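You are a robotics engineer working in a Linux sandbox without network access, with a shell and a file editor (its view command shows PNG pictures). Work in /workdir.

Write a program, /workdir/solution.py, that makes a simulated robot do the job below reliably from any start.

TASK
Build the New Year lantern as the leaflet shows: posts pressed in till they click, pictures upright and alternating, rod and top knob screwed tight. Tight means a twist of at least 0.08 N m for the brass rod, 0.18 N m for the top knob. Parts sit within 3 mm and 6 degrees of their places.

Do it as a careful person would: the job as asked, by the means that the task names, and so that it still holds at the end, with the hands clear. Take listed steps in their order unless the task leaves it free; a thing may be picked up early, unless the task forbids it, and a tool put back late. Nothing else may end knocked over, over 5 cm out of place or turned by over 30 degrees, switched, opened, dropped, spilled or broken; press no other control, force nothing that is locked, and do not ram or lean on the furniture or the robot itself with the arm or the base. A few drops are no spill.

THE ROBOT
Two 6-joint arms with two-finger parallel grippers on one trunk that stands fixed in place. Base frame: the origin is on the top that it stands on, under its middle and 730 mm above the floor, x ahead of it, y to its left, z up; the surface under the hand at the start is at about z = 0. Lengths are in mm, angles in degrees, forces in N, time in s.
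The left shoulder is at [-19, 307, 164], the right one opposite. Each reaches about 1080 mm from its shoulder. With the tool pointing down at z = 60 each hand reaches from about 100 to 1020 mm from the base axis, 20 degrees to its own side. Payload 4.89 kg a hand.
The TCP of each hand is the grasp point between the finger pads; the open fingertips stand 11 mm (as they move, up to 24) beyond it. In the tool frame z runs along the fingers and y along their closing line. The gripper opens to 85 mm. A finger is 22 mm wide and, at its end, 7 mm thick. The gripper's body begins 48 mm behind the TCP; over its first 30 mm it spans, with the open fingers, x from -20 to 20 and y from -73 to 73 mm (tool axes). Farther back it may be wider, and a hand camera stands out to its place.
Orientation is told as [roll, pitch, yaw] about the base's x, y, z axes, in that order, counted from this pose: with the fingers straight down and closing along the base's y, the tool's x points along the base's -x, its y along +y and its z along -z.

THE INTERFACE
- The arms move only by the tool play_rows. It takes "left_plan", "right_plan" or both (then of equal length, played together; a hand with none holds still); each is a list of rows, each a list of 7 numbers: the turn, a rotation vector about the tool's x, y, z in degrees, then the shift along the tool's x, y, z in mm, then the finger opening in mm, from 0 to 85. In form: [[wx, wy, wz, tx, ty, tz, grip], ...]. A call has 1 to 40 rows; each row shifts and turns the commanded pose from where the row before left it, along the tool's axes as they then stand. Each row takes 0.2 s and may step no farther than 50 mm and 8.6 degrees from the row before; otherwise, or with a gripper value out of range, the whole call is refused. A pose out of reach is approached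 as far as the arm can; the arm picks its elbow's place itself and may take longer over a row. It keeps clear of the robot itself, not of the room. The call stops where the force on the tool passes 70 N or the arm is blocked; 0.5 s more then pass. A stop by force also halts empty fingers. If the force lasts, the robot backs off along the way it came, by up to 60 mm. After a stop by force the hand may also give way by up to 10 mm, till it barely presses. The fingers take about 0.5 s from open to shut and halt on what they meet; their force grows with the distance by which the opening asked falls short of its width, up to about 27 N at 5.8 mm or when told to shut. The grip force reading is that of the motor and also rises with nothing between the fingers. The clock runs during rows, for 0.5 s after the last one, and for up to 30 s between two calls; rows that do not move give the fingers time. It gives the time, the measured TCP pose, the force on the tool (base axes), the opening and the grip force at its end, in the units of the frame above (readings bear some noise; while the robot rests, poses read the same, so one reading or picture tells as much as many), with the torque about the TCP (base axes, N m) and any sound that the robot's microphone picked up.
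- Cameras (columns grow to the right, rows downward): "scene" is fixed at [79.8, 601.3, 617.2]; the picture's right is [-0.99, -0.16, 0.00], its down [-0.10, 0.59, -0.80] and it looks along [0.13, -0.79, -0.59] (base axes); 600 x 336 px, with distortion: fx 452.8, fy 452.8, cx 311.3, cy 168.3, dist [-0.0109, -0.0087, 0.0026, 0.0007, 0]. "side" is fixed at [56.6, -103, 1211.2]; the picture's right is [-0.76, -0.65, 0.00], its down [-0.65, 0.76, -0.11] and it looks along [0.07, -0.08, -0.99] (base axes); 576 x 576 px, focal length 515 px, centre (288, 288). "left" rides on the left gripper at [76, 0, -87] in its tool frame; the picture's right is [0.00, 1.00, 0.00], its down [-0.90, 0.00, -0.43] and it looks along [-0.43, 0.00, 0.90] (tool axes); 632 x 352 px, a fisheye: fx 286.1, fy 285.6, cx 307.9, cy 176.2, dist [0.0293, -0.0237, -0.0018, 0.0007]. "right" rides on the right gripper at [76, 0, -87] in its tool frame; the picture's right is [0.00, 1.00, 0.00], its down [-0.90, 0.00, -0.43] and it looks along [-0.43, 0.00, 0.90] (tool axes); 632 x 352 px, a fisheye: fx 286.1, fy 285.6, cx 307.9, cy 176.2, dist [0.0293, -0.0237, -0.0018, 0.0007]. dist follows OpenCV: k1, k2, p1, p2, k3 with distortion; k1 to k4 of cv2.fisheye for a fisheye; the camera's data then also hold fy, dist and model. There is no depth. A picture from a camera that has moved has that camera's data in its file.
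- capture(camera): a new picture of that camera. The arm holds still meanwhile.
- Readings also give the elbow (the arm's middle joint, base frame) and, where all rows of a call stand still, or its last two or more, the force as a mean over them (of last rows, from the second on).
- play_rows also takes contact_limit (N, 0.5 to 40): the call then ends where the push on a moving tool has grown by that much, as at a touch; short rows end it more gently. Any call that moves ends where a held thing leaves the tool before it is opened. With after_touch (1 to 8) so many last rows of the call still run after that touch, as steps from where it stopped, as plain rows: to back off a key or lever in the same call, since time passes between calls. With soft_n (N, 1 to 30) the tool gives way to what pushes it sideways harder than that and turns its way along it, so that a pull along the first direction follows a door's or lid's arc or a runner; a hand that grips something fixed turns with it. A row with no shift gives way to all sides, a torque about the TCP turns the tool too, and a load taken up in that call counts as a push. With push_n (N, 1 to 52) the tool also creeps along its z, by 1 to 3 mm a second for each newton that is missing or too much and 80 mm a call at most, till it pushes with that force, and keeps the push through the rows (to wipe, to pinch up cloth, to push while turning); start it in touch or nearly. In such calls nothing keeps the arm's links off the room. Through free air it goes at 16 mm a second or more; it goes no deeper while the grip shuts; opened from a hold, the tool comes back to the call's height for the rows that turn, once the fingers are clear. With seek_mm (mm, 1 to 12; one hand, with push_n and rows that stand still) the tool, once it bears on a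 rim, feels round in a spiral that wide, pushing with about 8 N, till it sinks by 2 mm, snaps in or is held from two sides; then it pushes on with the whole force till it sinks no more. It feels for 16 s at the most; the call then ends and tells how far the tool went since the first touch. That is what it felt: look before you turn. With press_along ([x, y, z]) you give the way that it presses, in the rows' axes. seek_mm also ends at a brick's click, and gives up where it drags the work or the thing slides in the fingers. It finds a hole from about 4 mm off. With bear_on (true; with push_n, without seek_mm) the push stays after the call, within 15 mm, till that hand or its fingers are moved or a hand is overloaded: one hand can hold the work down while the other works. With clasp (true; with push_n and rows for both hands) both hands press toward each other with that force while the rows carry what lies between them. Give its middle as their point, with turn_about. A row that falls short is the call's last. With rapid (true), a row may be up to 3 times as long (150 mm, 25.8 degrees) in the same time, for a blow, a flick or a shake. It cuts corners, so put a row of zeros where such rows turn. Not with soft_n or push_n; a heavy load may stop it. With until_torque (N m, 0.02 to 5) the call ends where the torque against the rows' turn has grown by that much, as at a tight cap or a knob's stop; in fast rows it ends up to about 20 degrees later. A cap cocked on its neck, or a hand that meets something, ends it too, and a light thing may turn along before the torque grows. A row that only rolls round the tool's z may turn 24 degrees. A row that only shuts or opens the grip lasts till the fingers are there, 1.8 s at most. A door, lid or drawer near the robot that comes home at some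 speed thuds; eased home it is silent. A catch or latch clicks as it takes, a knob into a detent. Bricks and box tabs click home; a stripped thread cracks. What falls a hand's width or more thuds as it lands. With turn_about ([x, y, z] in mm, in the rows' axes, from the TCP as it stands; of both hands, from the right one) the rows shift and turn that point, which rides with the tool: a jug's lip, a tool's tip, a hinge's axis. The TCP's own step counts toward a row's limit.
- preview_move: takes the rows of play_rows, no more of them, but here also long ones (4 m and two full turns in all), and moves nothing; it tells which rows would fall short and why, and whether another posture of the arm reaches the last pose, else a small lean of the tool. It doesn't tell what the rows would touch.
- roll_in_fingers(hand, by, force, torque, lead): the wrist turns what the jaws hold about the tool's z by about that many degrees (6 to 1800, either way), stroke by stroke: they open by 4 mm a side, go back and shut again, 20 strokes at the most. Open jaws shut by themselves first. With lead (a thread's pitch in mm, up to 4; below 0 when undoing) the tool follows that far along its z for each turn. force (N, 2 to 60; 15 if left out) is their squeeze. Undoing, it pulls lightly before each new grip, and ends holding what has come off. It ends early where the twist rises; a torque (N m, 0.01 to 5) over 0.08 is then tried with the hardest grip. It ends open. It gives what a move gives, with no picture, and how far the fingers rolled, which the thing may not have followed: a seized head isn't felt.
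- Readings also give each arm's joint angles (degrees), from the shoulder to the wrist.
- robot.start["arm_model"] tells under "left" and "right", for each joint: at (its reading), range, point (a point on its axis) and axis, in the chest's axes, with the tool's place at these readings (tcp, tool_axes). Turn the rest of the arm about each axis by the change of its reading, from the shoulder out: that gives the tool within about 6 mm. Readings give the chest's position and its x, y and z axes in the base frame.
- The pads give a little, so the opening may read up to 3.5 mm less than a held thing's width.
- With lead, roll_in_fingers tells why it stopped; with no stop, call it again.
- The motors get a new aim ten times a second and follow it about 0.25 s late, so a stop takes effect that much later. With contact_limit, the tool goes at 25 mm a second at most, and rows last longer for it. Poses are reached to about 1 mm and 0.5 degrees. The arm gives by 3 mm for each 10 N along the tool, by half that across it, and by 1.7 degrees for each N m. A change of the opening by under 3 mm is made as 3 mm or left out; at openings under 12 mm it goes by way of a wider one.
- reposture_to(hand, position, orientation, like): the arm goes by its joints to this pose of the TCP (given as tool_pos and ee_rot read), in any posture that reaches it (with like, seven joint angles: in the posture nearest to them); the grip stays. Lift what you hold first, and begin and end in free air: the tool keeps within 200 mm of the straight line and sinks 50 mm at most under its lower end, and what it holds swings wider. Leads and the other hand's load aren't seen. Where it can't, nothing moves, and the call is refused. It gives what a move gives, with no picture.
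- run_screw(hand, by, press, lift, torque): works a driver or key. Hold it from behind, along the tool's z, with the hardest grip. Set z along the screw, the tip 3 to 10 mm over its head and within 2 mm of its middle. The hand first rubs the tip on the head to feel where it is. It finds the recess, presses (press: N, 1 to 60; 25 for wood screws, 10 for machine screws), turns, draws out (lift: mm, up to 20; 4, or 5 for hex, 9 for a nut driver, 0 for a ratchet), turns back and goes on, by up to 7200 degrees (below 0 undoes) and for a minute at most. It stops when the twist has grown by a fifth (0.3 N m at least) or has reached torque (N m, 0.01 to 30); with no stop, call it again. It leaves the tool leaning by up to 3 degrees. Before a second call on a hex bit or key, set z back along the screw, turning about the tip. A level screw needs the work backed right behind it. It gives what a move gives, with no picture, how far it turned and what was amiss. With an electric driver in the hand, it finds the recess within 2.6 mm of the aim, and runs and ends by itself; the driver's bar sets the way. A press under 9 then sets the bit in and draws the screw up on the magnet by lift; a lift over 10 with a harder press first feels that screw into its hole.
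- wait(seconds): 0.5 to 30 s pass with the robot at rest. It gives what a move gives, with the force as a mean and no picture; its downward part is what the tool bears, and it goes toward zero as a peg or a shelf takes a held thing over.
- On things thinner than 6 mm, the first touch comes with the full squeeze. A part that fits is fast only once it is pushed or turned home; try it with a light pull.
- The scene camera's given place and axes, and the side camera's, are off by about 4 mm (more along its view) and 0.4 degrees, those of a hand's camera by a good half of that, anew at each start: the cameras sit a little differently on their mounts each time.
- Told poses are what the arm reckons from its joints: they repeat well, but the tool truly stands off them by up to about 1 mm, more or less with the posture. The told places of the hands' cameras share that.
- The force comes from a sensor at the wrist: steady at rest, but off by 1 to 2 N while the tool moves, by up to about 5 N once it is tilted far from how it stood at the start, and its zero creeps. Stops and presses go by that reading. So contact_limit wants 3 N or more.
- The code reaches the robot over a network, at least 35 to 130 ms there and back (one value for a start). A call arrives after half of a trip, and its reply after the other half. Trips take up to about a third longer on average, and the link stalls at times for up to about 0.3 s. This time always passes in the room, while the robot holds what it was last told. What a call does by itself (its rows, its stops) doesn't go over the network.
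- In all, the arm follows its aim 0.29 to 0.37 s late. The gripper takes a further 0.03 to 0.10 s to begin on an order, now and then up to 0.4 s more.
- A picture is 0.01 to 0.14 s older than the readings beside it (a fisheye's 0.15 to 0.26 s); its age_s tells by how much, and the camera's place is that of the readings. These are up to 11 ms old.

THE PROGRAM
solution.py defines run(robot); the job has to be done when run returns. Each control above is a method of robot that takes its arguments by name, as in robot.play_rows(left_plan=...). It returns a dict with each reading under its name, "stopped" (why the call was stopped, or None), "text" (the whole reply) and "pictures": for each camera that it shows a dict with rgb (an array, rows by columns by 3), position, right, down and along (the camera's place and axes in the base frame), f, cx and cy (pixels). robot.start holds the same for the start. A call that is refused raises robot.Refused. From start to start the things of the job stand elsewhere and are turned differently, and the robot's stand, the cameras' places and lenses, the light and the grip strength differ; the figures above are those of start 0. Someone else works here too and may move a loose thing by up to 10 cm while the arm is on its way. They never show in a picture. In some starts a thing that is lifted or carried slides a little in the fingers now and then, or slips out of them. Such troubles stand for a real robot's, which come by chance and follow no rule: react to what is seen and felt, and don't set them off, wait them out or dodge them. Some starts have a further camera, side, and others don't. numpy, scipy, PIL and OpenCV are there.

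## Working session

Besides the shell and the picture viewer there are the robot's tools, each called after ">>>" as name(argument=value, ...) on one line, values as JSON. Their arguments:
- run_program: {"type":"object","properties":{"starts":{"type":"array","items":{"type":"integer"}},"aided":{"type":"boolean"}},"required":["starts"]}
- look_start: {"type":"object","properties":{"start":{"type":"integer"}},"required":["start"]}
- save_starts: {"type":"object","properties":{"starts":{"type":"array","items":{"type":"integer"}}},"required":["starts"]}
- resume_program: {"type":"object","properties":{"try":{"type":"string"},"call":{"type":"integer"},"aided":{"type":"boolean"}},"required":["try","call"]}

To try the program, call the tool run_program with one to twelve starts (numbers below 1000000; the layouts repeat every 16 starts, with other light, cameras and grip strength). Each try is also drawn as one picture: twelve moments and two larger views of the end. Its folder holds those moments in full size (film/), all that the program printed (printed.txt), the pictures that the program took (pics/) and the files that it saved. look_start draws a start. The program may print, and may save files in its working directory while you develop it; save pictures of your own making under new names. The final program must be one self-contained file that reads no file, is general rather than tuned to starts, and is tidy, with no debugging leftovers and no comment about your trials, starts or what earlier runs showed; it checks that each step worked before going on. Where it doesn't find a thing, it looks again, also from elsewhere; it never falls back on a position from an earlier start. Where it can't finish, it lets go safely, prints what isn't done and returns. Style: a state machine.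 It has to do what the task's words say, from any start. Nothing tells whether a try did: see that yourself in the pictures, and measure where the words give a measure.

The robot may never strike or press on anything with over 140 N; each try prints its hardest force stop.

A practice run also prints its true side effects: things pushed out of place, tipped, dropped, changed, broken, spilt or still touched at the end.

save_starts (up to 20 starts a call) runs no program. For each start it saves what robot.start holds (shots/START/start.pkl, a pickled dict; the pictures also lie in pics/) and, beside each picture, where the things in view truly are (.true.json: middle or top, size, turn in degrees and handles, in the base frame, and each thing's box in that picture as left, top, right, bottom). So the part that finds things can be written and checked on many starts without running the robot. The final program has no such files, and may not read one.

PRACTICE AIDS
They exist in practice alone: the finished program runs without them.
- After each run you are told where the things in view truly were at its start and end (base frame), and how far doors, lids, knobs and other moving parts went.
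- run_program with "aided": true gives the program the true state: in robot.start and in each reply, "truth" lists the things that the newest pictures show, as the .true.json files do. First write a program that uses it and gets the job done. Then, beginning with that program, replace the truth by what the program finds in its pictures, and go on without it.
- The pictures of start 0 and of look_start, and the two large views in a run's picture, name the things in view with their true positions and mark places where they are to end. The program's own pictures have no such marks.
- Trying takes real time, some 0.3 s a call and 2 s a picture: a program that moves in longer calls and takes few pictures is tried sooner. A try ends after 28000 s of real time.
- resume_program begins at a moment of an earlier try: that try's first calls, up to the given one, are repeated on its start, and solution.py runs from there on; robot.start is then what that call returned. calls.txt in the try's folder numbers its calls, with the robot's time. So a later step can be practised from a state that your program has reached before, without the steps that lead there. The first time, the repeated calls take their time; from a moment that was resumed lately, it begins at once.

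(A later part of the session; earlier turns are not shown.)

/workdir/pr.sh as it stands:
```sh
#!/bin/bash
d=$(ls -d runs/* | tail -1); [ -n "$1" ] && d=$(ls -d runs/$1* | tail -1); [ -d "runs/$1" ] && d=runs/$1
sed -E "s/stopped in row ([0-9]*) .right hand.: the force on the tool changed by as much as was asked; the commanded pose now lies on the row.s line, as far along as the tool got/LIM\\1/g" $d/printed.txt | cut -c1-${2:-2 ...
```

```bash
cd /workdir; for s in 17 21 24; do echo "=== $s"; ./pr.sh 035_start$s 170 | grep -n "knob\|Trouble\|stock" | head -34; done
```

```text
=== 17
3:[26 54s]   stock roof 426,-622 0.69; crown 406,-2 0.81; base 378,-370 0.79; rack 150,-198 0.35; stand 182,-638 0.48; shade 194,-42 0.58; light 358,-790 0.68; jade  110,-7
143:Trouble: the shade tube does not go in.
157:Trouble: the base is not where it was.
365:Trouble: the bamboo pane is not where it was.
394:Trouble: the bamboo pane slipped out of the fingers.
484:[511 1400s]   move top knob [ 182. -362.    0.] z [-5. -5. -7.] to [ 336. -204.    0.] z [ 6. -4. -7.] merit 0.99 w 28
485:[513 1411s]   see top knob ok q 0.81 tone 0.97 moved [ 0.8 -0.6  0. ] 0.0 
486:[516 1418s]   grasp top knob gap 27.7 F [ 0.6 -1.3  1.7] off [ 0.2 -0.5  0. ]
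490:Trouble: the top knob slipped out of the fingers.
493:[525 1435s]   cand top knob 0.95 q 0.48 tone 0.76 at [ 300.5 -361.7   13.7] z [-0.9 -0.5  0. ] 
494:[525 1435s]   cand top knob 0.87 q 0.37 tone 0.8 at [ 301.8 -359.3   13.7] z [0.9 0.4 0. ] 
495:[525 1435s]   cand top knob 0.83 q 0.35 tone 0.77 at [ 302.9 -360.1   13.7] z [0.9 0.4 0. ] 
496:[531 1447s]   cand top knob 1.11 q 0.59 tone 0.82 at [ 305.3 -362.5   13.7] z [ 1.  -0.3  0. ] 
497:[531 1447s]   cand top knob 1.10 q 0.59 tone 0.82 at [ 305.3 -362.5   13.7] z [ 1.  -0.3  0. ] 
498:[531 1447s]   cand top knob 0.98 q 0.67 tone 0.83 at [ 306.  -362.3   13.9] z [ 1.  -0.2  0.1] 
502:Trouble: the top knob cannot be taken as it seems to lie.
505:[537 1459s]   cand top knob 1.12 q 0.63 tone 0.79 at [ 305.4 -362.9   13.7] z [ 1.  -0.3  0. ] 
506:[537 1459s]   cand top knob 0.98 q 0.69 tone 0.8 at [ 305.8 -363.    13.9] z [ 1.  -0.3  0.1] 
507:[537 1459s]   cand top knob 0.82 q 0.39 tone 0.74 at [ 304.9 -360.    13.7] z [0.3 1.  0. ] 
508:[543 1472s]   cand top knob 1.17 q 0.68 tone 0.8 at [ 305.2 -361.8   13.7] z [ 1.  -0.2  0. ] 
509:[543 1472s]   cand top knob 1.17 q 0.67 tone 0.8 at [ 305.2 -361.8   13.7] z [ 1.  -0.2  0. ] 
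510:[543 1472s]   cand top knob 1.07 q 0.74 tone 0.81 at [ 305.7 -361.8   12.8] z [ 1.  -0.2  0.1] 
514:Trouble: the top knob cannot be taken as it seems to lie.
517:[549 1483s]   cand top knob 1.13 q 0.64 tone 0.79 at [ 304.5 -362.3   13.7] z [ 1.  -0.3  0. ] 
518:[549 1483s]   cand top knob 1.00 q 0.72 tone 0.78 at [ 305.4 -362.3   12.8] z [ 1.  -0.3  0.1] 
519:[549 1483s]   cand top knob 0.90 q 0.44 tone 0.75 at [ 305.2 -361.8   13.7] z [0.3 0.9 0. ] 
520:[555 1496s]   cand top knob 1.13 q 0.64 tone 0.79 at [ 305.  -362.    13.7] z [ 1.  -0.2  0. ] 
521:[555 1496s]   cand top knob 1.12 q 0.64 tone 0.79 at [ 305.  -362.    13.7] z [ 1.  -0.2  0. ] 
522:[555 1496s]   cand top knob 1.00 q 0.70 tone 0.79 at [ 305.7 -362.    13. ] z [ 1.  -0.2  0.1] 
526:Trouble: the top knob cannot be taken as it seems to lie.
529:[561 1508s]   cand top knob 1.19 q 0.69 tone 0.78 at [ 304.7 -362.1   13.7] z [ 1.  -0.3  0. ] 
530:[561 1508s]   cand top knob 1.01 q 0.72 tone 0.78 at [ 305.5 -362.2   12.7] z [ 1.  -0.3  0.1] 
531:[561 1508s]   cand top knob 0.88 q 0.41 tone 0.76 at [ 304.6 -361.3   13.7] z [0.3 1.  0. ] 
532:[567 1521s]   cand top knob 1.15 q 0.66 tone 0.79 at [ 305.1 -362.1   13.7] z [ 1.  -0.3  0. ] 
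=== 21
3:[26 61s]   stock roof 390,-762 0.68; crown 510,-214 0.88; base 294,-534 0.67; rack 218,-242 0.40; stand 146,-754 0.45; shade 70,-174 0.62; light 226,-958 0.58; jade  474,
218:Trouble: the crown slipped out of the fingers.
267:Trouble: the blossom pane slipped out of the fingers.
389:Trouble: the top knob has not been seen.
392:[426 1293s]   cand top knob 0.49 q 0.80 tone None at [ 250.1 -240.5   -0.4] z [-0.8 -0.1  0.5] 
393:[426 1293s]   cand top knob 0.33 q 0.71 tone 0.09 at [ 265.  -182.9   17.3] z [-1.  -0.1  0.2] 
394:[426 1293s]   cand top knob 0.31 q 0.71 tone 0.09 at [ 265.  -182.7   17.3] z [-1.  -0.1  0.2] 
395:[432 1308s]   cand top knob 0.61 q 0.70 tone None at [ 253.7 -234.5    1. ] z [-0.8  0.1  0.5] 
396:[432 1308s]   cand top knob 0.57 q 1.00 tone 0.0 at [ 255.4 -229.9    3.1] z [ 0.9 -0.3 -0.4] 
397:[432 1308s]   cand top knob 0.35 q 0.71 tone 0.22 at [ 259.7 -229.3   11.3] z [0.5 0.9 0.1] 
401:Trouble: the top knob cannot be taken as it seems to lie.
404:[438 1320s]   cand top knob 0.69 q 0.81 tone 0.0 at [ 257.5 -229.3   -2.5] z [-0.7  0.1  0.7] 
405:[438 1320s]   cand top knob 0.51 q 1.00 tone 0.0 at [ 259.  -223.1   -7.3] z [ 0.8 -0.  -0.6] 
406:[438 1320s]   cand top knob 0.46 q 0.77 tone None at [ 254.7 -217.3   13.7] z [ 0. -1.  0.] 
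407:[444 1333s]   cand top knob 0.63 q 0.71 tone 0.0 at [ 252.9 -230.1   -3.3] z [-0.9  0.1  0.5] 
408:[444 1333s]   cand top knob 0.58 q 1.00 tone 0.0 at [ 254.2 -228.1   -5.6] z [ 0.8  0.  -0.5] 
409:[444 1333s]   cand top knob 0.48 q 0.85 tone None at [ 249.9 -210.3   13.7] z [-0.4 -0.9  0. ] 
410:[450 1345s]   cand top knob 0.71 q 0.80 tone None at [ 258.1 -229.6    4.8] z [-0.8  0.2  0.6] 
411:[450 1345s]   cand top knob 0.40 q 0.71 tone None at [ 254.7 -236.1   15.5] z [-0.  -1.   0.1] 
412:[450 1345s]   cand top knob 0.37 q 0.64 tone None at [ 254.5 -235.9   13.7] z [-0. -1.  0.] 
416:Trouble: the top knob cannot be taken as it seems to lie.
419:[456 1358s]   cand top knob 0.66 q 0.93 tone None at [ 254.1 -237.    13.7] z [ 0. -1.  0.] 
420:[456 1358s]   cand top knob 0.50 q 0.61 tone 0.0 at [ 256.9 -227.2    1.9] z [-0.6  0.2  0.8] 
421:[456 1358s]   cand top knob 0.47 q 0.80 tone None at [ 254.9 -235.8    6.8] z [-0.  -1.  -0.1] 
422:[462 1370s]   cand top knob 0.82 q 0.81 tone None at [ 256.  -237.1   13.5] z [-0.  -1.   0.1] 
423:[462 1370s]   cand top knob 0.49 q 0.58 tone None at [ 252.9 -234.3   -0.7] z [-0.9  0.2  0.5] 
424:[462 1370s]   cand top knob 0.39 q 0.76 tone 0.29 at [ 256.8 -235.6    9.3] z [-0.   1.  -0.1] 
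428:Trouble: the top knob cannot be taken as it seems to lie.
431:[468 1383s]   cand top knob 0.74 q 0.80 tone None at [ 255.1 -236.1    7.5] z [-0. -1. -0.] 
432:[468 1383s]   cand top knob 0.49 q 0.85 tone None at [ 257.  -234.8   11.5] z [ 0.4 -0.4  0.8] 
433:[468 1383s]   cand top knob 0.44 q 0.74 tone 0.16 at [ 259.1 -185.2   13.7] z [0.9 0.3 0. ] 
434:[474 1396s]   cand top knob 0.74 q 0.77 tone 0.25 at [ 257.8 -236.8   14.3] z [ 0.1 -1.   0.2] 
435:[474 1396s]   cand top knob 0.69 q 0.88 tone 0.32 at [ 256.2 -196.2   13.7] z [0.6 0.8 0. ] 
436:[474 1396s]   cand top knob 0.66 q 0.71 tone None at [ 254.4 -234.4    3. ] z [-0.3 -1.  -0. ] 
=== 24
3:[26 54s]   stock roof 382,-658 0.70; crown 390,-22 0.79; base 374,-362 0.76; rack 110,-182 0.41; stand 202,-602 0.46; shade 334,-202 0.60; light 42,-750 0.79; jade  394,-
345:Trouble: the jade ring is not between the fingers.
373:Trouble: the top knob cannot be taken as it seems to lie.
376:[394 1166s]   cand top knob 1.52 q 0.97 tone 0.91 at [  65.8 -663.6   14. ] z [0. 0. 1.] 
377:[394 1166s]   cand top knob 1.51 q 0.94 tone 0.93 at [  65.9 -663.6   14. ] z [0. 0. 1.] 
378:[394 1166s]   cand top knob 1.33 q 0.96 tone 0.95 at [  61.1 -665.5    9.5] z [0.1 0.  1. ] 
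382:Trouble: the top knob cannot be taken as it seems to lie.
385:[396 1195s]   cand top knob 1.49 q 0.94 tone 0.93 at [  66.4 -663.4   14. ] z [0. 0. 1.] 
386:[396 1195s]   cand top knob 1.48 q 0.94 tone 0.92 at [  66.4 -663.5   14. ] z [0. 0. 1.] 
387:[396 1195s]   cand top knob 1.31 q 0.94 tone 0.94 at [  62.3 -665.3   10. ] z [0.1 0.  1. ] 
391:Trouble: the top knob cannot be taken as it seems to lie.
394:[398 1226s]   cand top knob 1.48 q 0.93 tone 0.91 at [  66.2 -663.7   14. ] z [0. 0. 1.] 
395:[398 1226s]   cand top knob 1.47 q 0.94 tone 0.92 at [  66.2 -663.7   14. ] z [0. 0. 1.] 
396:[398 1226s]   cand top knob 1.29 q 0.94 tone 0.94 at [  60.5 -666.1    8.4] z [0.1 0.  1. ] 
400:Trouble: the top knob cannot be taken as it seems to lie.
403:[400 1257s]   cand top knob 1.49 q 0.94 tone 0.92 at [  66.4 -663.4   14. ] z [0. 0. 1.] 
404:[400 1257s]   cand top knob 1.49 q 0.93 tone 0.93 at [  66.5 -663.4   14. ] z [0. 0. 1.] 
405:[400 1257s]   cand top knob 1.32 q 0.96 tone 0.95 at [  61.7 -665.4    9.4] z [0. 0. 1.] 
409:Trouble: the top knob cannot be taken as it seems to lie.
412:[402 1288s]   cand top knob 1.43 q 0.90 tone 0.9 at [  66.  -663.4   14. ] z [0. 0. 1.] 
413:[402 1288s]   cand top knob 1.42 q 0.87 tone 0.91 at [  66.  -663.4   14. ] z [0. 0. 1.] 
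414:[402 1288s]   cand top knob 1.31 q 0.93 tone 0.94 at [  62.5 -664.9   10.6] z [0.1 0.  1. ] 
418:Trouble: the top knob cannot be taken as it seems to lie.
421:[404 1319s]   cand top knob 1.46 q 0.91 tone 0.91 at [  66.  -663.3   14. ] z [0. 0. 1.] 
422:[404 1319s]   cand top knob 1.45 q 0.91 tone 0.91 at [  66.  -663.3   14. ] z [0. 0. 1.] 
423:[404 1319s]   cand top knob 1.32 q 0.94 tone 0.95 at [  60.9 -665.5    9.2] z [0.1 0.  1. ] 
427:Trouble: the top knob cannot be taken as it seems to lie.
430:[406 1350s]   cand top knob 1.44 q 0.91 tone 0.92 at [  66.3 -663.4   14. ] z [0. 0. 1.] 
431:[406 1350s]   cand top knob 1.43 q 0.88 tone 0.92 at [  66.3 -663.3   14. ] z [0. 0. 1.] 
432:[406 1350s]   cand top knob 1.32 q 0.94 tone 0.95 at [  61.9 -665.2   10. ] z [0.1 0.  1. ] 
436:Trouble: the top knob cannot be taken as it seems to lie.
439:[408 1381s]   cand top knob 1.44 q 0.90 tone 0.92 at [  66.3 -663.5   14. ] z [0. 0. 1.] 
440:[408 1381s]   cand top knob 1.40 q 0.87 tone 0.92 at [  66.3 -663.5   14. ] z [0. 0. 1.] 
441:[408 1381s]   cand top knob 1.30 q 0.91 tone 0.94 at [  61.4 -665.6    9.4] z [0.1 0.  1. ] 
```

```bash
cd /workdir; ./pr.sh 035_start17 220 | sed -n '3p;130,175p;362,400p;483,493p'
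```

```text
[26 54s]   stock roof 426,-622 0.69; crown 406,-2 0.81; base 378,-370 0.79; rack 150,-198 0.35; stand 182,-638 0.48; shade 194,-42 0.58; light 358,-790 0.68; jade  110,-762 0.61; top k 182,-362 0.65
[167 541s]   lower [ 0.  -0.4  7.3] F [-0.6 -0.1  1.3]
[169 544s]   stop: stopped in row 6 (right hand): LIM F [-0.7 -0.3  0.9] p [ 414.2 -357.7   97.4]
[169 544s]   lower [-0.3  0.2  7.3] F [-0.7 -0.3  0.9]
[171 547s]   stop: stopped in row 6 (right hand): LIM F [-0.8 -0.5  1.6] p [ 415.9 -358.5   97.1]
[171 547s]   lower [0.  0.2 7. ] F [-0.8 -0.5  1.6]
[173 550s]   stop: stopped in row 5 (right hand): LIM F [-0.9  0.   1.1] p [ 417.3 -359.    97.3]
[173 550s]   lower [-0.2 -0.3  7.2] F [-0.9  0.   1.1]
[175 554s]   stop: stopped in row 6 (right hand): LIM F [-1.  -0.2  1.4] p [ 419.2 -358.1   97.1]
[175 554s]   lower [ 0.3 -0.2  7. ] F [-1.  -0.2  1.4]
[177 556s]   stop: stopped in row 5 (right hand): LIM F [-1.   0.3  1.6] p [ 419.9 -356.5   97.2]
[177 556s]   lower [0.3 0.  7.1] F [-1.   0.3  1.6]
[179 560s]   stop: stopped in row 6 (right hand): LIM F [-0.9 -0.5  1.7] p [ 419.4 -354.1   97.1]
[179 560s]   lower [-0.2  0.8  7. ] F [-0.9 -0.5  1.7]
Trouble: the shade tube does not go in.
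[179 560s] recover cpu 70
[180 568s] resume cpu 70
[180 568s] next_step cpu 70
[180 568s] fetch cpu 70
[180 568s]   move shade tube [ 418.8 -353.5  222. ] z [-2.  8. -5.] to [ 416.3 -354.2   35.7] z [ 1.  9. -5.] merit 1.27 w 55
[180 568s] bring cpu 70
[182 570s]   see shade tube ok q 0.36 tone 0.82 moved [-0.1  0.4 -4.4] -0.0 err [ 0.4  2.6 -5.7] yaw 0 tilt 0.1/1
[182 570s]   see base ok q 0.56 tone None moved [-0.6  6.7  0. ] -2.2 err [-1.3 12.5 -0.5] yaw -2 tilt 0.0/0
[184 573s] fit cpu 70
[186 583s]   stop: stopped in row 3 (right hand): LIM F [-0.7  0.5  1.1] p [ 416.3 -350.1   99. ]
[186 583s]   lower [ 0.6 -0.5  4.5] F [-0.7  0.5  1.1]
[188 587s] check cpu 70
[189 587s]   see base NO q 0.29 tone None moved [ 0.1 -1.8  0. ] 2.5 err [-1.2 10.7 -0.5] yaw 1 tilt 0.0/0
Trouble: the base is not where it was.
[189 587s] recover cpu 70
[189 587s] search cpu 70
[195 601s]   cand base 1.47 q 0.83 tone None at [ 418.  -360.6   18.5] z [0. 0. 1.] err [ 1.  -0.6 -0.5] yaw -0 tilt 0.0/0
[195 601s]   cand base 1.47 q 0.83 tone None at [ 418.  -360.6   18.5] z [0. 0. 1.] err [ 1.  -0.6 -0.5] yaw -0 tilt 0.0/0
[195 601s]   cand base 1.47 q 0.83 tone None at [ 418.  -360.6   18.5] z [0. 0. 1.] err [ 1.  -0.6 -0.5] yaw -0 tilt 0.0/0
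[201 620s]   cand base 1.46 q 0.80 tone None at [ 417.9 -360.6   18.5] z [0. 0. 1.] err [ 0.9 -0.6 -0.5] yaw 0 tilt 0.0/0
[201 620s]   cand base 1.46 q 0.80 tone None at [ 417.9 -360.6   18.5] z [0. 0. 1.] err [ 0.9 -0.6 -0.5] yaw 0 tilt 0.0/0
[201 620s]   cand base 1.46 q 0.80 tone None at [ 417.9 -360.6   18.5] z [0. 0. 1.] err [ 0.9 -0.6 -0.5] yaw 0 tilt 0.0/0
[201 620s] resume cpu 83
[201 620s] next_step cpu 83
[201 620s] fetch cpu 87
[201 620s]   move post [ 199.8 -660.7   10. ] z [  0.   0. -10.] to [ 470.6 -314.6   17.7] z [  0.   0. -10.] merit 1.25 w 14
[203 636s]   see stand ok q 0.56 tone None moved [0.6 0.5 0. ] 1.1 
[203 636s]   see post ok q 0.72 tone 0.84 moved [0. 0. 0.] 0.0 err [41.9 -8.8 -0.5] yaw 0 tilt 0.0/0
[206 642s]   grasp post gap 14.0 F [0.1 0.2 0.4] off [-0.1 -0.3  0.1]
[207 644s] bring cpu 87
[210 657s]   see post ok q 0.59 tone 0.95 moved [ 0.2 -0.  -0.2] 0.0 err [295.5 258.3  38.7] yaw 0 tilt 0.2/0
[210 657s]   see post ok q 0.52 tone 0.98 moved [ 0.5 -0.4 -0. ] 0.0 err [295.6 258.1  38.9] yaw 0 tilt 0.1/0
[385 1093s]   move bamboo pane [ 223.5 -204.7    6. ] z [-1. -3. -9.] to [ 437.6 -303.5   22.4] z [-3.  1. -9.] merit 1.27 w 4
[387 1096s]   see rack ok q 0.58 tone None moved [-0.6 -0.   0. ] 0.2 
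[387 1096s]   see bamboo pane NO q 0.43 tone 0.0 moved [-2.7 -7.   0. ] 0.0 err [ 33.3 -21.4  -0. ] yaw 0 tilt 0.1/3
Trouble: the bamboo pane is not where it was.
[387 1096s] recover cpu 107
[387 1096s] search cpu 107
[393 1111s]   cand bamboo pane 1.00 q 0.89 tone 0.63 at [ 258.7 -128.2   29.2] z [-0.5 -0.9  0. ] err [ 0.7 -0.2  0.2] yaw 2 tilt 87.7/93
[393 1111s]   cand bamboo pane 0.95 q 0.60 tone 0.6 at [ 250.  -145.8   30.7] z [ 0.4  0.9 -0.1] err [ -8.  -17.8   1.7] yaw 2 tilt 94.4/93
[393 1111s]   cand bamboo pane 0.94 q 0.58 tone 0.67 at [ 262.  -121.6   28.6] z [ 0.5  0.9 -0. ] err [ 4.   6.4 -0.4] yaw -0 tilt 92.7/93
[399 1123s]   cand bamboo pane 1.37 q 0.92 tone 0.65 at [ 258.7 -128.2   29.3] z [ 0.5  0.9 -0.1] err [ 0.7 -0.2  0.3] yaw 5 tilt 93.1/93
[399 1123s]   cand bamboo pane 1.36 q 0.92 tone 0.65 at [ 258.7 -128.2   29.3] z [ 0.5  0.9 -0.1] err [ 0.7 -0.2  0.3] yaw 5 tilt 93.1/93
[399 1123s]   cand bamboo pane 1.05 q 0.92 tone 0.65 at [ 258.7 -128.2   29.3] z [-0.5 -0.9  0.1] err [ 0.7 -0.2  0.3] yaw 5 tilt 86.9/93
[399 1123s] resume cpu 110
[399 1123s] next_step cpu 110
[399 1123s] fetch cpu 111
[399 1123s]   move bamboo pane [ 230.2 -184.3   32.7] z [-3. -7. -7.] to [  54.6 -140.8    6. ] z [-2. -7. -7.] merit 1.30 w 4
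[401 1129s]   see bamboo pane ok q 0.98 tone 0.39 moved [-0.2 -0.3  0.1] -4.5 err [ 0.3 -0.5  0.3] yaw 0 tilt 93.3/93
[404 1138s]   grasp bamboo pane gap 4.0 F [ 0.4 -1.1  1.4] off [ 0.1 -0.1  0.1]
[405 1140s] bring cpu 111
[408 1154s]   see bamboo pane ok q 0.98 tone 0.88 moved [-1.8 -2.8 -4.8] -0.0 err [-0.9 -2.4 -5.5] yaw 0 tilt 0.2/1
[408 1154s]   see rack ok q 0.62 tone None moved [0.1 0.9 0. ] -0.4 
[412 1159s] fit cpu 111
[413 1163s]   lower [-0.1 -0.  -2.1] F [ 0.7 -0.9  0.6]
[415 1167s] check cpu 111
[416 1167s]   see rack ok q 0.50 tone None moved [ 0.6 -0.5  0. ] 0.2 
[416 1167s] next_step cpu 111
[416 1167s] fetch cpu 111
[416 1167s]   move bamboo pane [  55.4 -140.2    6. ] z [-1. -3. -9.] to [ 437.6 -303.5   22.4] z [-3.  1. -9.] merit 1.27 w 4
[418 1169s]   see rack ok q 0.55 tone None moved [ 0.3 -0.3  0. ] -0.3 
[418 1169s]   see bamboo pane ok q 0.59 tone 0.4 moved [1.4 3.7 0. ] 0.0 err [-0.6  1.6 -0. ] yaw -0 tilt 0.2/3
[421 1178s]   grasp bamboo pane gap 4.0 F [ 0.4 -0.2  0.9] off [0.1 0.1 0.2]
[422 1179s]   stop: stopped in row 7 (right hand): the held thing left the tool F [ 0.7 -0.6  0.5] p [  59.3 -131.9  182.5]
Trouble: the bamboo pane slipped out of the fingers.
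[423 1181s] recover cpu 112
[423 1181s] search cpu 112
[429 1195s]   cand bamboo pane 1.41 q 0.82 tone 0.67 at [  53.7 -135.4   68.6] z [-0. -0.  1.] err [-0.3  1.6 -0.4] yaw 2 tilt 0.5/2
[429 1195s]   cand bamboo pane 1.18 q 0.79 tone 0.63 at [  56.1 -136.3   68.9] z [-0.  0.  1.] err [ 2.1  0.7 -0.1] yaw 5 tilt 2.1/2
[429 1195s]   cand bamboo pane 1.05 q 0.52 tone 0.69 at [  54.6 -136.    63. ] z [0. 0. 1.] err [ 0.6  1.  -6. ] yaw 5 tilt 0.0/2
[435 1207s]   cand bamboo pane 1.21 q 0.78 tone 0.53 at [  55.2 -136.    69.4] z [-0.  0.  1.] err [1.2 1.  0.4] yaw -0 tilt 1.9/2
[511 1400s] fetch cpu 125
[511 1400s]   move top knob [ 182. -362.    0.] z [-5. -5. -7.] to [ 336. -204.    0.] z [ 6. -4. -7.] merit 0.99 w 28
[513 1411s]   see top knob ok q 0.81 tone 0.97 moved [ 0.8 -0.6  0. ] 0.0 
[516 1418s]   grasp top knob gap 27.7 F [ 0.6 -1.3  1.7] off [ 0.2 -0.5  0. ]
[517 1419s] bring cpu 125
[518 1422s]   stop: stopped in row 10 (right hand): the held thing left the tool F [ 0.3 -1.6  0.8] p [ 190.1 -356.   178.6]
[518 1422s]    heard: thud
Trouble: the top knob slipped out of the fingers.
[519 1423s] recover cpu 125
[519 1423s] search cpu 125
[525 1435s]   cand top knob 0.95 q 0.48 tone 0.76 at [ 300.5 -361.7   13.7] z [-0.9 -0.5  0. ] 
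```

```bash
cd /workdir; ./pr.sh 035_start21 260 | sed -n '3p'; ./pr.sh 035_start24 260 | sed -n '3p;340,374p' | cut -c1-260; cat tmp/rr.py; cat tmp/ov.py
```

```text
[26 61s]   stock roof 390,-762 0.68; crown 510,-214 0.88; base 294,-534 0.67; rack 218,-242 0.40; stand 146,-754 0.45; shade 70,-174 0.62; light 226,-958 0.58; jade  474,-950 0.75; top k 62,-790 0.35
[26 54s]   stock roof 382,-658 0.70; crown 390,-22 0.79; base 374,-362 0.76; rack 110,-182 0.41; stand 202,-602 0.46; shade 334,-202 0.60; light 42,-750 0.79; jade  394,-830 0.78; top k 66,-666 0.69
[360 1074s] next_step cpu 92
[360 1074s] fetch cpu 93
[360 1074s]   move jade ring [ 394. -830.    0.] z [ -2.  -2. -10.] to [ 369.5 -362.   182. ] z [  2.  -1. -10.] merit 1.17 w 30
[362 1080s]   see jade ring ok q 0.76 tone 0.97 moved [-0.8 -0.2  0. ] 0.0 err [ 0.2 -0.2  0. ] yaw 0 tilt 0.0/0
[365 1086s]   grasp jade ring gap 0.0 F [0.8 0.5 1. ] off [-0.3  0.2 -0.4]
Trouble: the jade ring is not between the fingers.
[367 1090s] recover cpu 94
[367 1090s] search cpu 94
[373 1102s]   cand jade ring 1.63 q 0.90 tone 0.99 at [ 445.6 -849.7    5. ] z [0. 0. 1.] err [-0.4  0.3  0. ] yaw 0 tilt 0.0/0
[373 1102s]   cand jade ring -0.33 q 0.03 tone 0.0 at [ 386.8 -833.1    5. ] z [0. 0. 1.] err [-59.2  16.9   0. ] yaw 0 tilt 0.0/0
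[373 1102s]   cand jade ring -0.34 q 0.02 tone 0.0 at [ 386.6 -833.     5. ] z [0. 0. 1.] err [-59.4  17.    0. ] yaw 0 tilt 0.0/0
[379 1114s]   cand jade ring 1.51 q 0.83 tone 0.96 at [ 445.6 -849.8    5. ] z [0. 0. 1.] err [-0.4  0.2  0. ] yaw 0 tilt 0.0/0
[379 1114s]   cand jade ring 1.51 q 0.83 tone 0.95 at [ 445.6 -849.8    5. ] z [0. 0. 1.] err [-0.4  0.2  0. ] yaw 0 tilt 0.0/0
[379 1114s]   cand jade ring -0.34 q 0.01 tone 0.0 at [ 396.7 -831.2    5. ] z [0. 0. 1.] err [-49.3  18.8   0. ] yaw 0 tilt 0.0/0
[379 1114s] resume cpu 96
[379 1114s] next_step cpu 96
[379 1114s] fetch cpu 97
[379 1114s]   move jade ring [ 445.6 -849.8    0. ] z [  0.  -3. -10.] to [ 369.5 -362.   182. ] z [  2.  -1. -10.] merit 1.16 w 30
[381 1118s]   see jade ring ok q 0.74 tone 1.0 moved [0.3 0.6 0. ] 0.0 err [-0.1  0.8  0. ] yaw 0 tilt 0.0/0
[384 1125s]   grasp jade ring gap 28.9 F [1.  0.3 0.2] off [-0.1 -0.1  0.3]
[385 1127s] bring cpu 97
[387 1131s]   see jade ring ok q 0.84 tone 1.0 moved [ 0.3 -0.  -0.4] 0.0 err [ 0.3 -0.1 -0.1] yaw 0 tilt 0.3/0
[387 1131s]   see jade ring ok q 0.78 tone 1.0 moved [ 0.2  0.1 -0.1] 0.0 err [ 0.1 -0.   0.3] yaw 0 tilt 0.4/0
[387 1131s]   see base ok q 0.82 tone None moved [ 1.1 -0.6  0. ] 0.5 err [ 0.6  0.4 -0.5] yaw 0 tilt 0.0/0
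[388 1134s] fit cpu 97
[389 1138s]   stop: stopped in row 17 (right hand): LIM F [0.7 0.4 1.4] p [ 367.6 -361.7  211.1]
[389 1138s]   lower [ 0.4 -0.   0.7] F [0.7 0.4 1.4]
[391 1141s] check cpu 97
[392 1141s]   see base ok q 0.87 tone None moved [ 0.2 -0.   0. ] -0.1 err [ 0.7  0.4 -0.5] yaw 0 tilt 0.0/0
[392 1141s]   see jade ring ok q 0.98 tone 0.97 moved [-0.5  0.3  0.8] 0.0 err [-0.8 -0.3  0.8] yaw 0 tilt 0.3/0
[392 1141s]   check jade ring True 0.8
[392 1141s] next_step cpu 97
[392 1141s] unblock cpu 97
Trouble: the top knob cannot be taken as it seems to lie.
[392 1141s] recover cpu 97
exec(open('/workdir/tmp/off.py').read())
import json
def rundir(r): return f'/workdir/runs/{r}' if glob.glob(f'/workdir/runs/{r}') else sorted(glob.glob(f'/workdir/runs/{r}*'))[-1]
def recs(r): return pickle.load(open(rundir(r)+'/rec.pkl','rb'))
def restore(rec):
    class F: start=pickle.load(open('/workdir/shots/2/start.pkl','rb'))
    job=Job(F); W=job.world
    e=Rotation.from_matrix(rec['tool'][1]@TOOL_DOWN).as_euler('xyz',degrees=True)
    job.arm.reply=dict(F.start,**{'right_tool_pos':rec['tool'][0],'right_ee_rot':e,'right_joint angles':rec['q'],'right_finger_gap':rec['gap']}); job.arm.aim=job.arm.tool; job.arm.opening=rec['opening']
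    for t,(h,s) in zip(W.things,rec['things']):
        t.holder=None if h is None else job.arm if h=='arm' else W.things[h]; t.seat=s and Pose(*s)
        if h=='arm': job.arm.held=t
    W.clutter,W.fixed,job.table_edge=rec['clutter'],rec['fixed'],rec['edge']; job.tracks=rec.get('tracks',NO_SOLIDS); job.homes={W.things[k]:Pose(*p) for k,p in (rec['home'] or {}).items()}; job.eye.mount=Pose(*rec['mount'])
    return job
def picture(r,n,hand='right'):
    caps=[int(l.split()[0]) for l in open(rundir(r)+'/calls.txt') if 'capture' in l]; fs=sorted((f[:-4] for f in glob.glob(rundir(r)+'/pics/*.png') if '/000_' not in f),key=lambda f:int(f.split('/')[-1].split('_')[0]))
    f=fs[len(fs)-len(caps)+caps.index(n)]; j=json.load(open(f+'.json')); j['rgb']=cv2.imread(f+'.png')[...,::-1].copy(); return j
def recview(r,rec):
    v=View(picture(r,rec['pic']),Pose(*rec['tool']),rec['gap'],Pose(*rec['mount'])); v.hide(np.vstack([MAST,arm_bulk(rec['q'])])); return v
def overlay(r,rec,scale=2,alone=None,**k):
    job=restore(rec); th=job.world.things[rec['thing']]; v=recview(r,rec)
    mem=[th] if (rec['tone'] is not None if alone is None else alone) else [m for m in job.world.group(th) if m.pose]
    return draw(v,job.eye.shape_of(mem),Pose(*rec['pose']),scale,label=f"{rec['pic']} {th.kind.name} {rec['q_edges']:.2f}",**k)
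if sys.argv[0].endswith('rr.py'):
    r=sys.argv[1]; want=set(map(int,sys.argv[2:]))
    show([overlay(r,x) for x in recs(r) if x['thing'] is not None and x['pic'] in want],1600)
import sys
args=sys.argv[1:]; sys.argv=['x']
exec(open('/workdir/tmp/rr.py').read())
ims=[]
for a in args:
    r,*ns=a.split(':'); r=r if '_' in r else '034_start'+r
    R=recs(r)
    for n in ns:
        if n.endswith('f'):
            im=picture(r,int(n[:-1]))['rgb'][...,::-1].copy(); cv2.putText(im,a.split(':')[0]+' '+n,(3,14),0,0.5,(255,255,255),1); ims.append(im)
        else: ims+=[overlay(r,x) for x in R if x['thing'] is not None and x['pic']==int(n)]
show(ims,1600)
```

```bash
cd /workdir; cat src/f_eye.py
```

```text
# ---------------------------------------------------------------- looking

TABLE_SPOTS = np.array([(x, y, 20) for x in range(-60, 700, 40) for y in range(-1100, 320, 40)], float)
HULL_STEP, HULL_LEVELS = 20.0, vec(12, 35, 65, 100, 140, 185, 235, 290)
GOOD_FIT = 0.45

# A fitted pose, the share of the outline that lies on edges there, the share of the body that has the right colour,
# and whether that is enough to believe it.
Sighting = collections.namedtuple("Sighting", "pose on_edges tone good")


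def convincing(kind, on_edges, tone):
    if kind in (RACK, STAND):
        return on_edges > 0.34
    if tone is None:
        return on_edges > GOOD_FIT
    return tone > 0.1 and on_edges > max(0.15 if kind is POST else 0.3, 0.62 - 0.55 * tone)


def likeness(views, points, colour, blockers):
    """The share of the points that have this colour in the views, or None where they are out of sight."""
    shares = vec([], *[sample(view.colours, view.pixels(points))[in_sight(view, points, blockers)] @ colour
                       for view in views])
    return float(np.minimum(shares, 1).mean()) if len(shares) > 3 else None


def upright_lead(views, thing, blockers):
    """How much more a pane or a post looks right way round at its pose than the other way, from -1 to 1."""
    if thing.kind is POST:
        tip, past = (likeness(views, thing.pose(points), POST.colour, blockers) for points in (PIN_TIP, PAST_FOOT))
        return (0.5 if tip is None else tip) - (0.5 if past is None else past)
    leads, weights = [0.0], [0.03]
    for view in views if thing.kind in PANES else ():
        side = thing.pose.R[:, 1] @ unit(view.camera.p - thing.pose(thing.kind.middle))
        points = thing.pose(PANE_FACE + (0, math.copysign(2, side), 0))
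        seen, heights = in_sight(view, points, blockers), PANE_FACE[:, 2]
        if abs(side) > 0.15 and seen.mean() > 0.4:
            red, green, _ = sample(view.tones, view.pixels(points)).T + 0.05
            paint_on = np.maximum(green / red - np.median((green / red)[seen]), 0)
            paint_on /= paint_on[seen].mean() + 1e-4
            top, bottom = (np.mean(vec(paint_on[seen & end], [0.4] * 20)) for end in (heights > 92, heights < 34))
            leads.append(np.clip(1.5 * (top - bottom), -1, 1))
            weights.append(abs(side) * seen.mean() ** 2)
    return float(np.average(leads, weights=weights))


def sight(view, camera, spots, blockers):
    """How well a hand camera at this pose would see each spot, from 0 to 1."""
    rays, centres = spots - camera.p, blockers[:, :3] - camera.p
    away = np.linalg.norm(rays, axis=1)
    along = unit(rays) @ centres.T
    passing = np.sum(centres ** 2, 1) - along ** 2
    covered = np.any((passing < blockers[:, 3] ** 2) & (along > 0) & (along < away[:, None]), 1)
    return view.shows(view.pixels(spots, camera)) * ~covered * np.minimum(1, -rays[:, 2] / away * (520 / away) ** 2)


def vantages(swings, count=900):
    """Joint angles that hold the hand high over the table."""
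    draw = np.random.default_rng(0).uniform
    for _ in range(count):
        lift, bend = draw(-25, 40), draw(25, 115)
        q = vec(swings[int(draw(0, len(swings)))], lift, 0, bend, lift + bend + draw(-55, 45), draw(45, 135),
                draw(-160, 160))
        points, tool = chain(q)
        if 380 < tool.p[2] < 680 and (points[5] - ARM_BASE) @ heading(q[0]) > 130:
            yield q


def arm_bulk(q):
    return np.vstack([PEDESTAL, arm_balls(chain(q)[0])[:-5]])


def clutter_seen(views, known):
    """Solids for what stands on the table besides the known things: all that no view looks past to bare wood."""
    cells = np.dstack(np.meshgrid(*[np.arange(a, b, HULL_STEP) for a, b in zip(TABLE_LOW + 20, TABLE_HIGH + (0, 300))],
                                  indexing="ij"))
    points = np.concatenate([np.broadcast_to(cells, (len(HULL_LEVELS), *cells.shape)),
                             np.broadcast_to(HULL_LEVELS[:, None, None, None], (len(HULL_LEVELS), *cells.shape[:2], 1))], 3)
    free = np.zeros(points.shape[:3], bool)
    for view in views:
        wood = cv2.erode(((view.colours[..., 0] > 0.4) * view.open).astype(np.uint8), np.ones((5, 5), np.uint8))
        free |= sample(wood, view.pixels(points), cv2.INTER_NEAREST) > 0
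    height = vec(0, HULL_LEVELS + 15)[np.cumprod(~free, 0).sum(0)]
    ground = points[0].reshape(-1, 3)
    footprints = np.vstack([known, solid(ARM_BASE, 0, SHOULDER_SWEEP), solid((0, 0), 0, 70)])
    height[footprint_gaps(ground, footprints).reshape(height.shape) < 38] = 0
    table = np.flatnonzero(free[0][(cells[:, 0, 0] > 100) & (cells[:, 0, 0] < 520)].mean(0) > 0.4)
    edge = cells[0, table.min(), 1] - HULL_STEP
    height[:, :table.min() + 3] = 0
    labels, _ = ndimage.label(height)
    height[np.bincount(labels.ravel())[labels] < 4] = 0
    height = ndimage.maximum_filter(height, 2)[1::2, 1::2]
    centres = cells[1::2, 1::2] - HULL_STEP / 2
    solids = [solid(centres[at], height[at], 0, (HULL_STEP, HULL_STEP)) for at in zip(*np.nonzero(height))]
    return np.vstack(solids + [solid((300, edge - 500), 12, 0, (600, 500))]), edge


class Eye:
    """Takes pictures with the hand cameras, and finds and measures things in them."""

    def __init__(self, arm, world):
        self.arm, self.world = arm, world
        self.mount = CAMERA_MOUNT
        self.lens = View(arm.robot.start["pictures"]["right"], arm.tool)

    def snap(self, hand="right"):
        picture = self.arm.robot.capture(camera=hand)["pictures"][hand]
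        reply = self.arm.reply
        view = View(picture, read_tool(reply, hand), reply[hand + "_finger_gap"],
                    self.mount if hand == "right" else CAMERA_MOUNT)
        view.hide(np.vstack([MAST, arm_bulk(self.arm.joints), arm_bulk(vec(reply["left_joint angles"])) * (1, -1, 1, 1)]))
        return view

    def look_round(self, count, seen, swings=None, interest=1.0):
        """Views from the high places that add most to what has been seen of the table's spots."""
        room = self.arm.room()
        least = vec(22, -math.inf if swings is not None else 10, 8)
        swings = np.arange(-120.0, 70, 10) if swings is None else swings
        places = np.array([q for q in vantages(swings) if np.all(room(q) > least)]).reshape(-1, 7)
        sights = np.array([sight(self.lens, tool_at(q) @ CAMERA_MOUNT, TABLE_SPOTS,
                                 np.vstack([self.world.fixed, arm_bulk(q)])) for q in places])
        untried, views = np.ones(len(places), bool), []
        while len(views) < count and untried.any():
            gain = (interest * np.exp(-seen) * (1 - np.exp(-sights))).sum(1)
            best = np.argmax(untried * (gain + 1e-6) / (900 + np.abs(places - self.arm.joints).max(1)))
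            way = find_route(self.arm.joints, places[best], room, tries=0)
            if way is None and abs(places[best, 0] - self.arm.joints[0]) > 5:
                untried &= places[:, 0] != places[best, 0]
            untried[best] = False
            if way is not None and self.arm.follow(way):
                views.append(self.snap())
                seen += sights[best]
        return views

    def look_at(self, point, distance, yaw=None, lean=0.0):
        """A view of the point from about this far, yaw and lean, or from as near to that as there is room."""
        room, now = self.arm.room(), self.arm.joints
        sides = (-0.9, 0.9) if self.arm.held and self.arm.held.kind.radius > 40 else (0,)
        options = []
        for turned, leant, away, aside in itertools.product(range(-180, 180, 20), (0, -20, -40, 20, 40), (1, 1.3, 1.7), sides):
            axes = tool_axes(turned + (yaw or 0), lean + leant)
            camera = Pose(R=axes) @ CAMERA_MOUNT
            q = joints_for(Pose(point - camera.p - away * distance * camera.R @ unit(vec(aside, 0, 1)), axes))
            if q is not None:
                change = np.abs(q - now).max() / 4 if yaw is None else abs(turned)
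                options.append((change + 1.5 * abs(leant) + 100 * away, q))
        fitting = (q for _, q in sorted(options, key=lambda option: option[0]) if np.all(room(q) > (18, 6, 5))
                   and sight(self.lens, tool_at(q) @ CAMERA_MOUNT, point[None], arm_bulk(q))[0] > 0)
        for q in itertools.islice(fitting, 12):
            way = find_route(self.arm.joints, q, room, tries=0)
            if way is not None and self.arm.follow(way):
                return self.snap()
        return None

    def look_about(self, point, distance, stances):
        """Views of the point, each from a stance: a turn from where the hand is, a share of the distance, a lean."""
        yaw, way = bearing(-self.arm.tool.R[:, 0]), 1 if self.arm.joints[6] > 0 else -1
        views = [self.look_at(point, share * distance, yaw + way * turned, lean) for turned, share, lean in stances]
        return [view for view in views if view]

    def shape_of(self, members):
        """The outline function of some things together, in the frame of the first."""
        if len(members) == 1:
            return members[0].kind.outline
        seats = [members[0].pose.inverse() @ thing.pose for thing in members]
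        solids = np.vstack([thing.solids(seat) for thing, seat in zip(members, seats)])

        def shape(eye):
            outline = np.vstack([moved(seat, thing.kind.outline(seat.inverse()(eye)))
                                 for thing, seat in zip(members, seats)])
            return outline[~hidden(outline[:, :3], eye, solids)]

        return shape

    def blockers(self, members, views):
        """The solids of the other things that may hide these."""
        solids, middle = self.world.known(members), members[0].pose.p
        reach = max(norm((view.camera.p - middle)[:2]) for view in views) + 110
        return solids[footprint_gaps(middle[None], solids, nearest=False)[0] < reach]

    def sighting(self, views, members, shifts, turns, slack):
        """Fits the pose of the first of some things, near where it is thought to be, to the views."""
        thing, shape, blockers = members[0], self.shape_of(members), self.blockers(members, views)
        pose = search_outline(views, shape, thing.pose, shifts, turns, blockers)
        pose, on_edges, _ = fit_outline(views, shape, pose, slack, blockers)
        tone = likeness(views, pose(thing.kind.core), thing.kind.colour, blockers) if len(members) == 1 else None
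        return Sighting(pose, on_edges, tone, convincing(thing.kind, on_edges, tone))

    def measure(self, views, thing, shifts=disc(0), turns=(0,), slack=None):
        """Looks for a thing, with all that it holds, near where it should be; notes where it is if it is found."""
        seen = self.sighting(views, self.world.group(thing), shifts, turns, thing.slack if slack is None else slack)
        note("measure", thing, seen.pose, seen.on_edges, seen.tone, views, None, seen.good)
        if seen.good:
            thing.put(seen.pose, thing.holder)
        return seen.good

    def confirm(self, view, thing, *search, **options):
        """Measures a thing that has to be there; one that has just been searched for is believed without that."""
        believed, thing.just_found = thing.just_found, False
        if not self.measure([view], thing, *search, **options) and not believed:
            raise Missing(thing)

    def fits(self, views, members, start):
        """Sightings of some things near a rough pose: resting on the table, if that is close, and as they seem."""
        thing, kind = members[0], members[0].kind
        thing.put(kind.flipped(start) if kind is TUBE and start.tilt > 90 else start)
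        turns = range(-30, 30, 3) if kind.fold == 6 else range(-6, 7, 2)
        shifts = disc(0.45 * kind.radius, 2.5) if kind.radius > 60 else disc(8, 1.3)
        free = self.sighting(views, members, shifts, turns, vec(6, 6, 6, 6, 6, 6 * bool(kind.fold))).pose
        rest = kind.resting(free, 10)
        for variant in [rest] * bool(rest) + [free] * (not kind.resting(free)):
            thing.put(variant)
            yield self.sighting(views, members, disc(4 * (variant is rest)), (0,), thing.slack), variant is rest

    def candidates(self, views, thing, centre, reach, guesses):
        """Sightings of a thing, however it lies, within reach of the centre; the most convincing first."""
        kind, members, last = thing.kind, self.world.group(thing), thing.pose
        others = [other for other in self.world.things if other.pose and other not in members]
        thing.put(Pose())
        coloured = [member for member in members if member.kind not in (RACK, STAND)] or members
        colour = np.max([member.kind.colour for member in coloured], 0)
        clutter = [skin_of(vec(block[:7], 0, block[8])) for block in self.world.clutter[:-1]]
        backdrops = [Backdrop(view, others, clutter, colour) for view in views]
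        body = np.vstack([member.pose(member.kind.core) for member in coloured])
        if kind in (RACK, STAND) or len(members) > 1:
            drawn = [Pose()], last.yaw + vec(-28, 28) * (kind is not BASE), 0
        else:
            drawn = [Pose(), kind.lying or Pose()] + [ON_EDGE] * (kind in PANES), (0, 360), 90 if kind.lying else 15
        poses = likely_poses(backdrops, np.vstack([member.solids() for member in coloured]), *drawn, centre, reach)
        around = self.world.known(members)

        def rated(start):
            for seen, rests in self.fits(views, members, start):
                thing.put(seen.pose)
                verdict, shown = sum(backdrop.verdicts(seen.pose(body)) for backdrop in backdrops).mean(1)
                gap = point_gaps(thing.points, around).min()
                sunk = max(0, -gap - 3) * (rests or start not in guesses)
                doubt = 0.03 * sunk + 0.2 * (gap > 10 and not rests) + 0.5 * (seen.pose.tilt > 135)
                lead = upright_lead(views, thing, self.blockers(members, views))
                yield seen.on_edges + 0.8 * verdict / (shown + 0.3) + 0.3 * lead - doubt, seen

        found = sorted((pair for start in poses + guesses for pair in rated(start)), key=lambda pair: -pair[0])
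        if kind.lying and kind is not TUBE:
            found += [pair for _, seen in found[:4] for pair in rated(kind.flipped(seen.pose))]
        found.sort(key=lambda pair: -pair[0])
        thing.put(last)
        note("candidates", thing, centre, reach, guesses, views, found)
        return [seen for _, seen in found]

    def search(self, thing, guesses):
        """Finds a thing anew, near where it was last or else anywhere on the table; tells whether it did."""
        kind, last, seen = thing.kind, thing.pose, np.zeros(len(TABLE_SPOTS))
        centre = (last(kind.middle) if last else ARM_BASE) * (1, 1, 0)
        sides, views = ((0, 1, 0), (110, 1, -15), (220, 1, 0)), []
        self.world.haunt(thing, guesses)
        for reach in (230, 450, FAR) if last else (FAR, FAR):
            thing.put(last)
            near = np.linalg.norm(TABLE_SPOTS - centre, axis=1) < reach
            views += self.look_about(centre, 380, sides) if reach < 300 else self.look_round(5, seen, None, near + 0.02)
            leads = []
            for far in self.candidates(views, thing, centre, reach, guesses) if views else ():
                if all(norm(far.pose(kind.middle) - other.pose(kind.middle)) > 40 for other in leads):
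                    leads += [far] * (far.tone is None or far.tone > 0.2)
            self.world.haunt(thing, [far.pose for far in leads[:3]])
            for far in leads[:2]:
                middle = far.pose(kind.middle)
                thing.put(far.pose)
                close = self.look_about(middle, 200 + kind.radius, sides)
                near_by = [far.pose] + [guess for guess in guesses if norm(guess(kind.middle) - middle) < 60]
                best = self.candidates(close, thing, middle, 40, near_by)[0] if len(close) > 1 else far
                if best.good and best.on_edges > 0.4:
                    thing.put(best.pose)
                    thing.just_found = True
                    return True
        return False

    def settle_on(self, views, thing):
        """Lays a roughly placed thing on its edges in several far views."""
        members = self.world.group(thing)
        shape, blockers = self.shape_of(members), self.world.known(members)
        views = sorted((view for view in views if view.shows(view.pixels(thing.pose(thing.kind.skin))).mean() > 0.6),
                       key=lambda view: norm(view.camera.p - thing.pose.p))[:4]
        if views:
            pose = search_outline(views, shape, thing.pose, disc(18, 2), range(-10, 11, 2), blockers)
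            thing.put(fit_outline(views, shape, pose, thing.slack, blockers, (3, 2))[0])

    def calibrate(self, base):
        """Fits the camera's place on the hand to views of the base from several sides."""
        views = self.look_about(base.pose((0, 0, BASE_TOP)), 190, (
            (0, 1, 0), (80, 1.6, 0), (160, 1, -20), (240, 1, 0), (240, 1.2, -55), (300, 1.05, 25), (40, 1.2, -50)))
        if len(views) < 5:
            raise Trouble("there is no room to look at the base")
        self.confirm(views[0], base, disc(12), range(-8, 9, 2))
        pose, on_edges, mount = fit_outline(views, BASE.outline, base.pose, base.slack, self.blockers([base], views),
                                            (9, 6, 4, 3, 2, 2), vec(3, 3, 3, 0.5, 0.5, 0.5))
        note("calibrate", base, pose, on_edges, CAMERA_MOUNT.inverse() @ mount)
        if on_edges < GOOD_FIT:
            raise Trouble("the views of the base do not agree")
        base.put(pose)
        self.mount = mount
```

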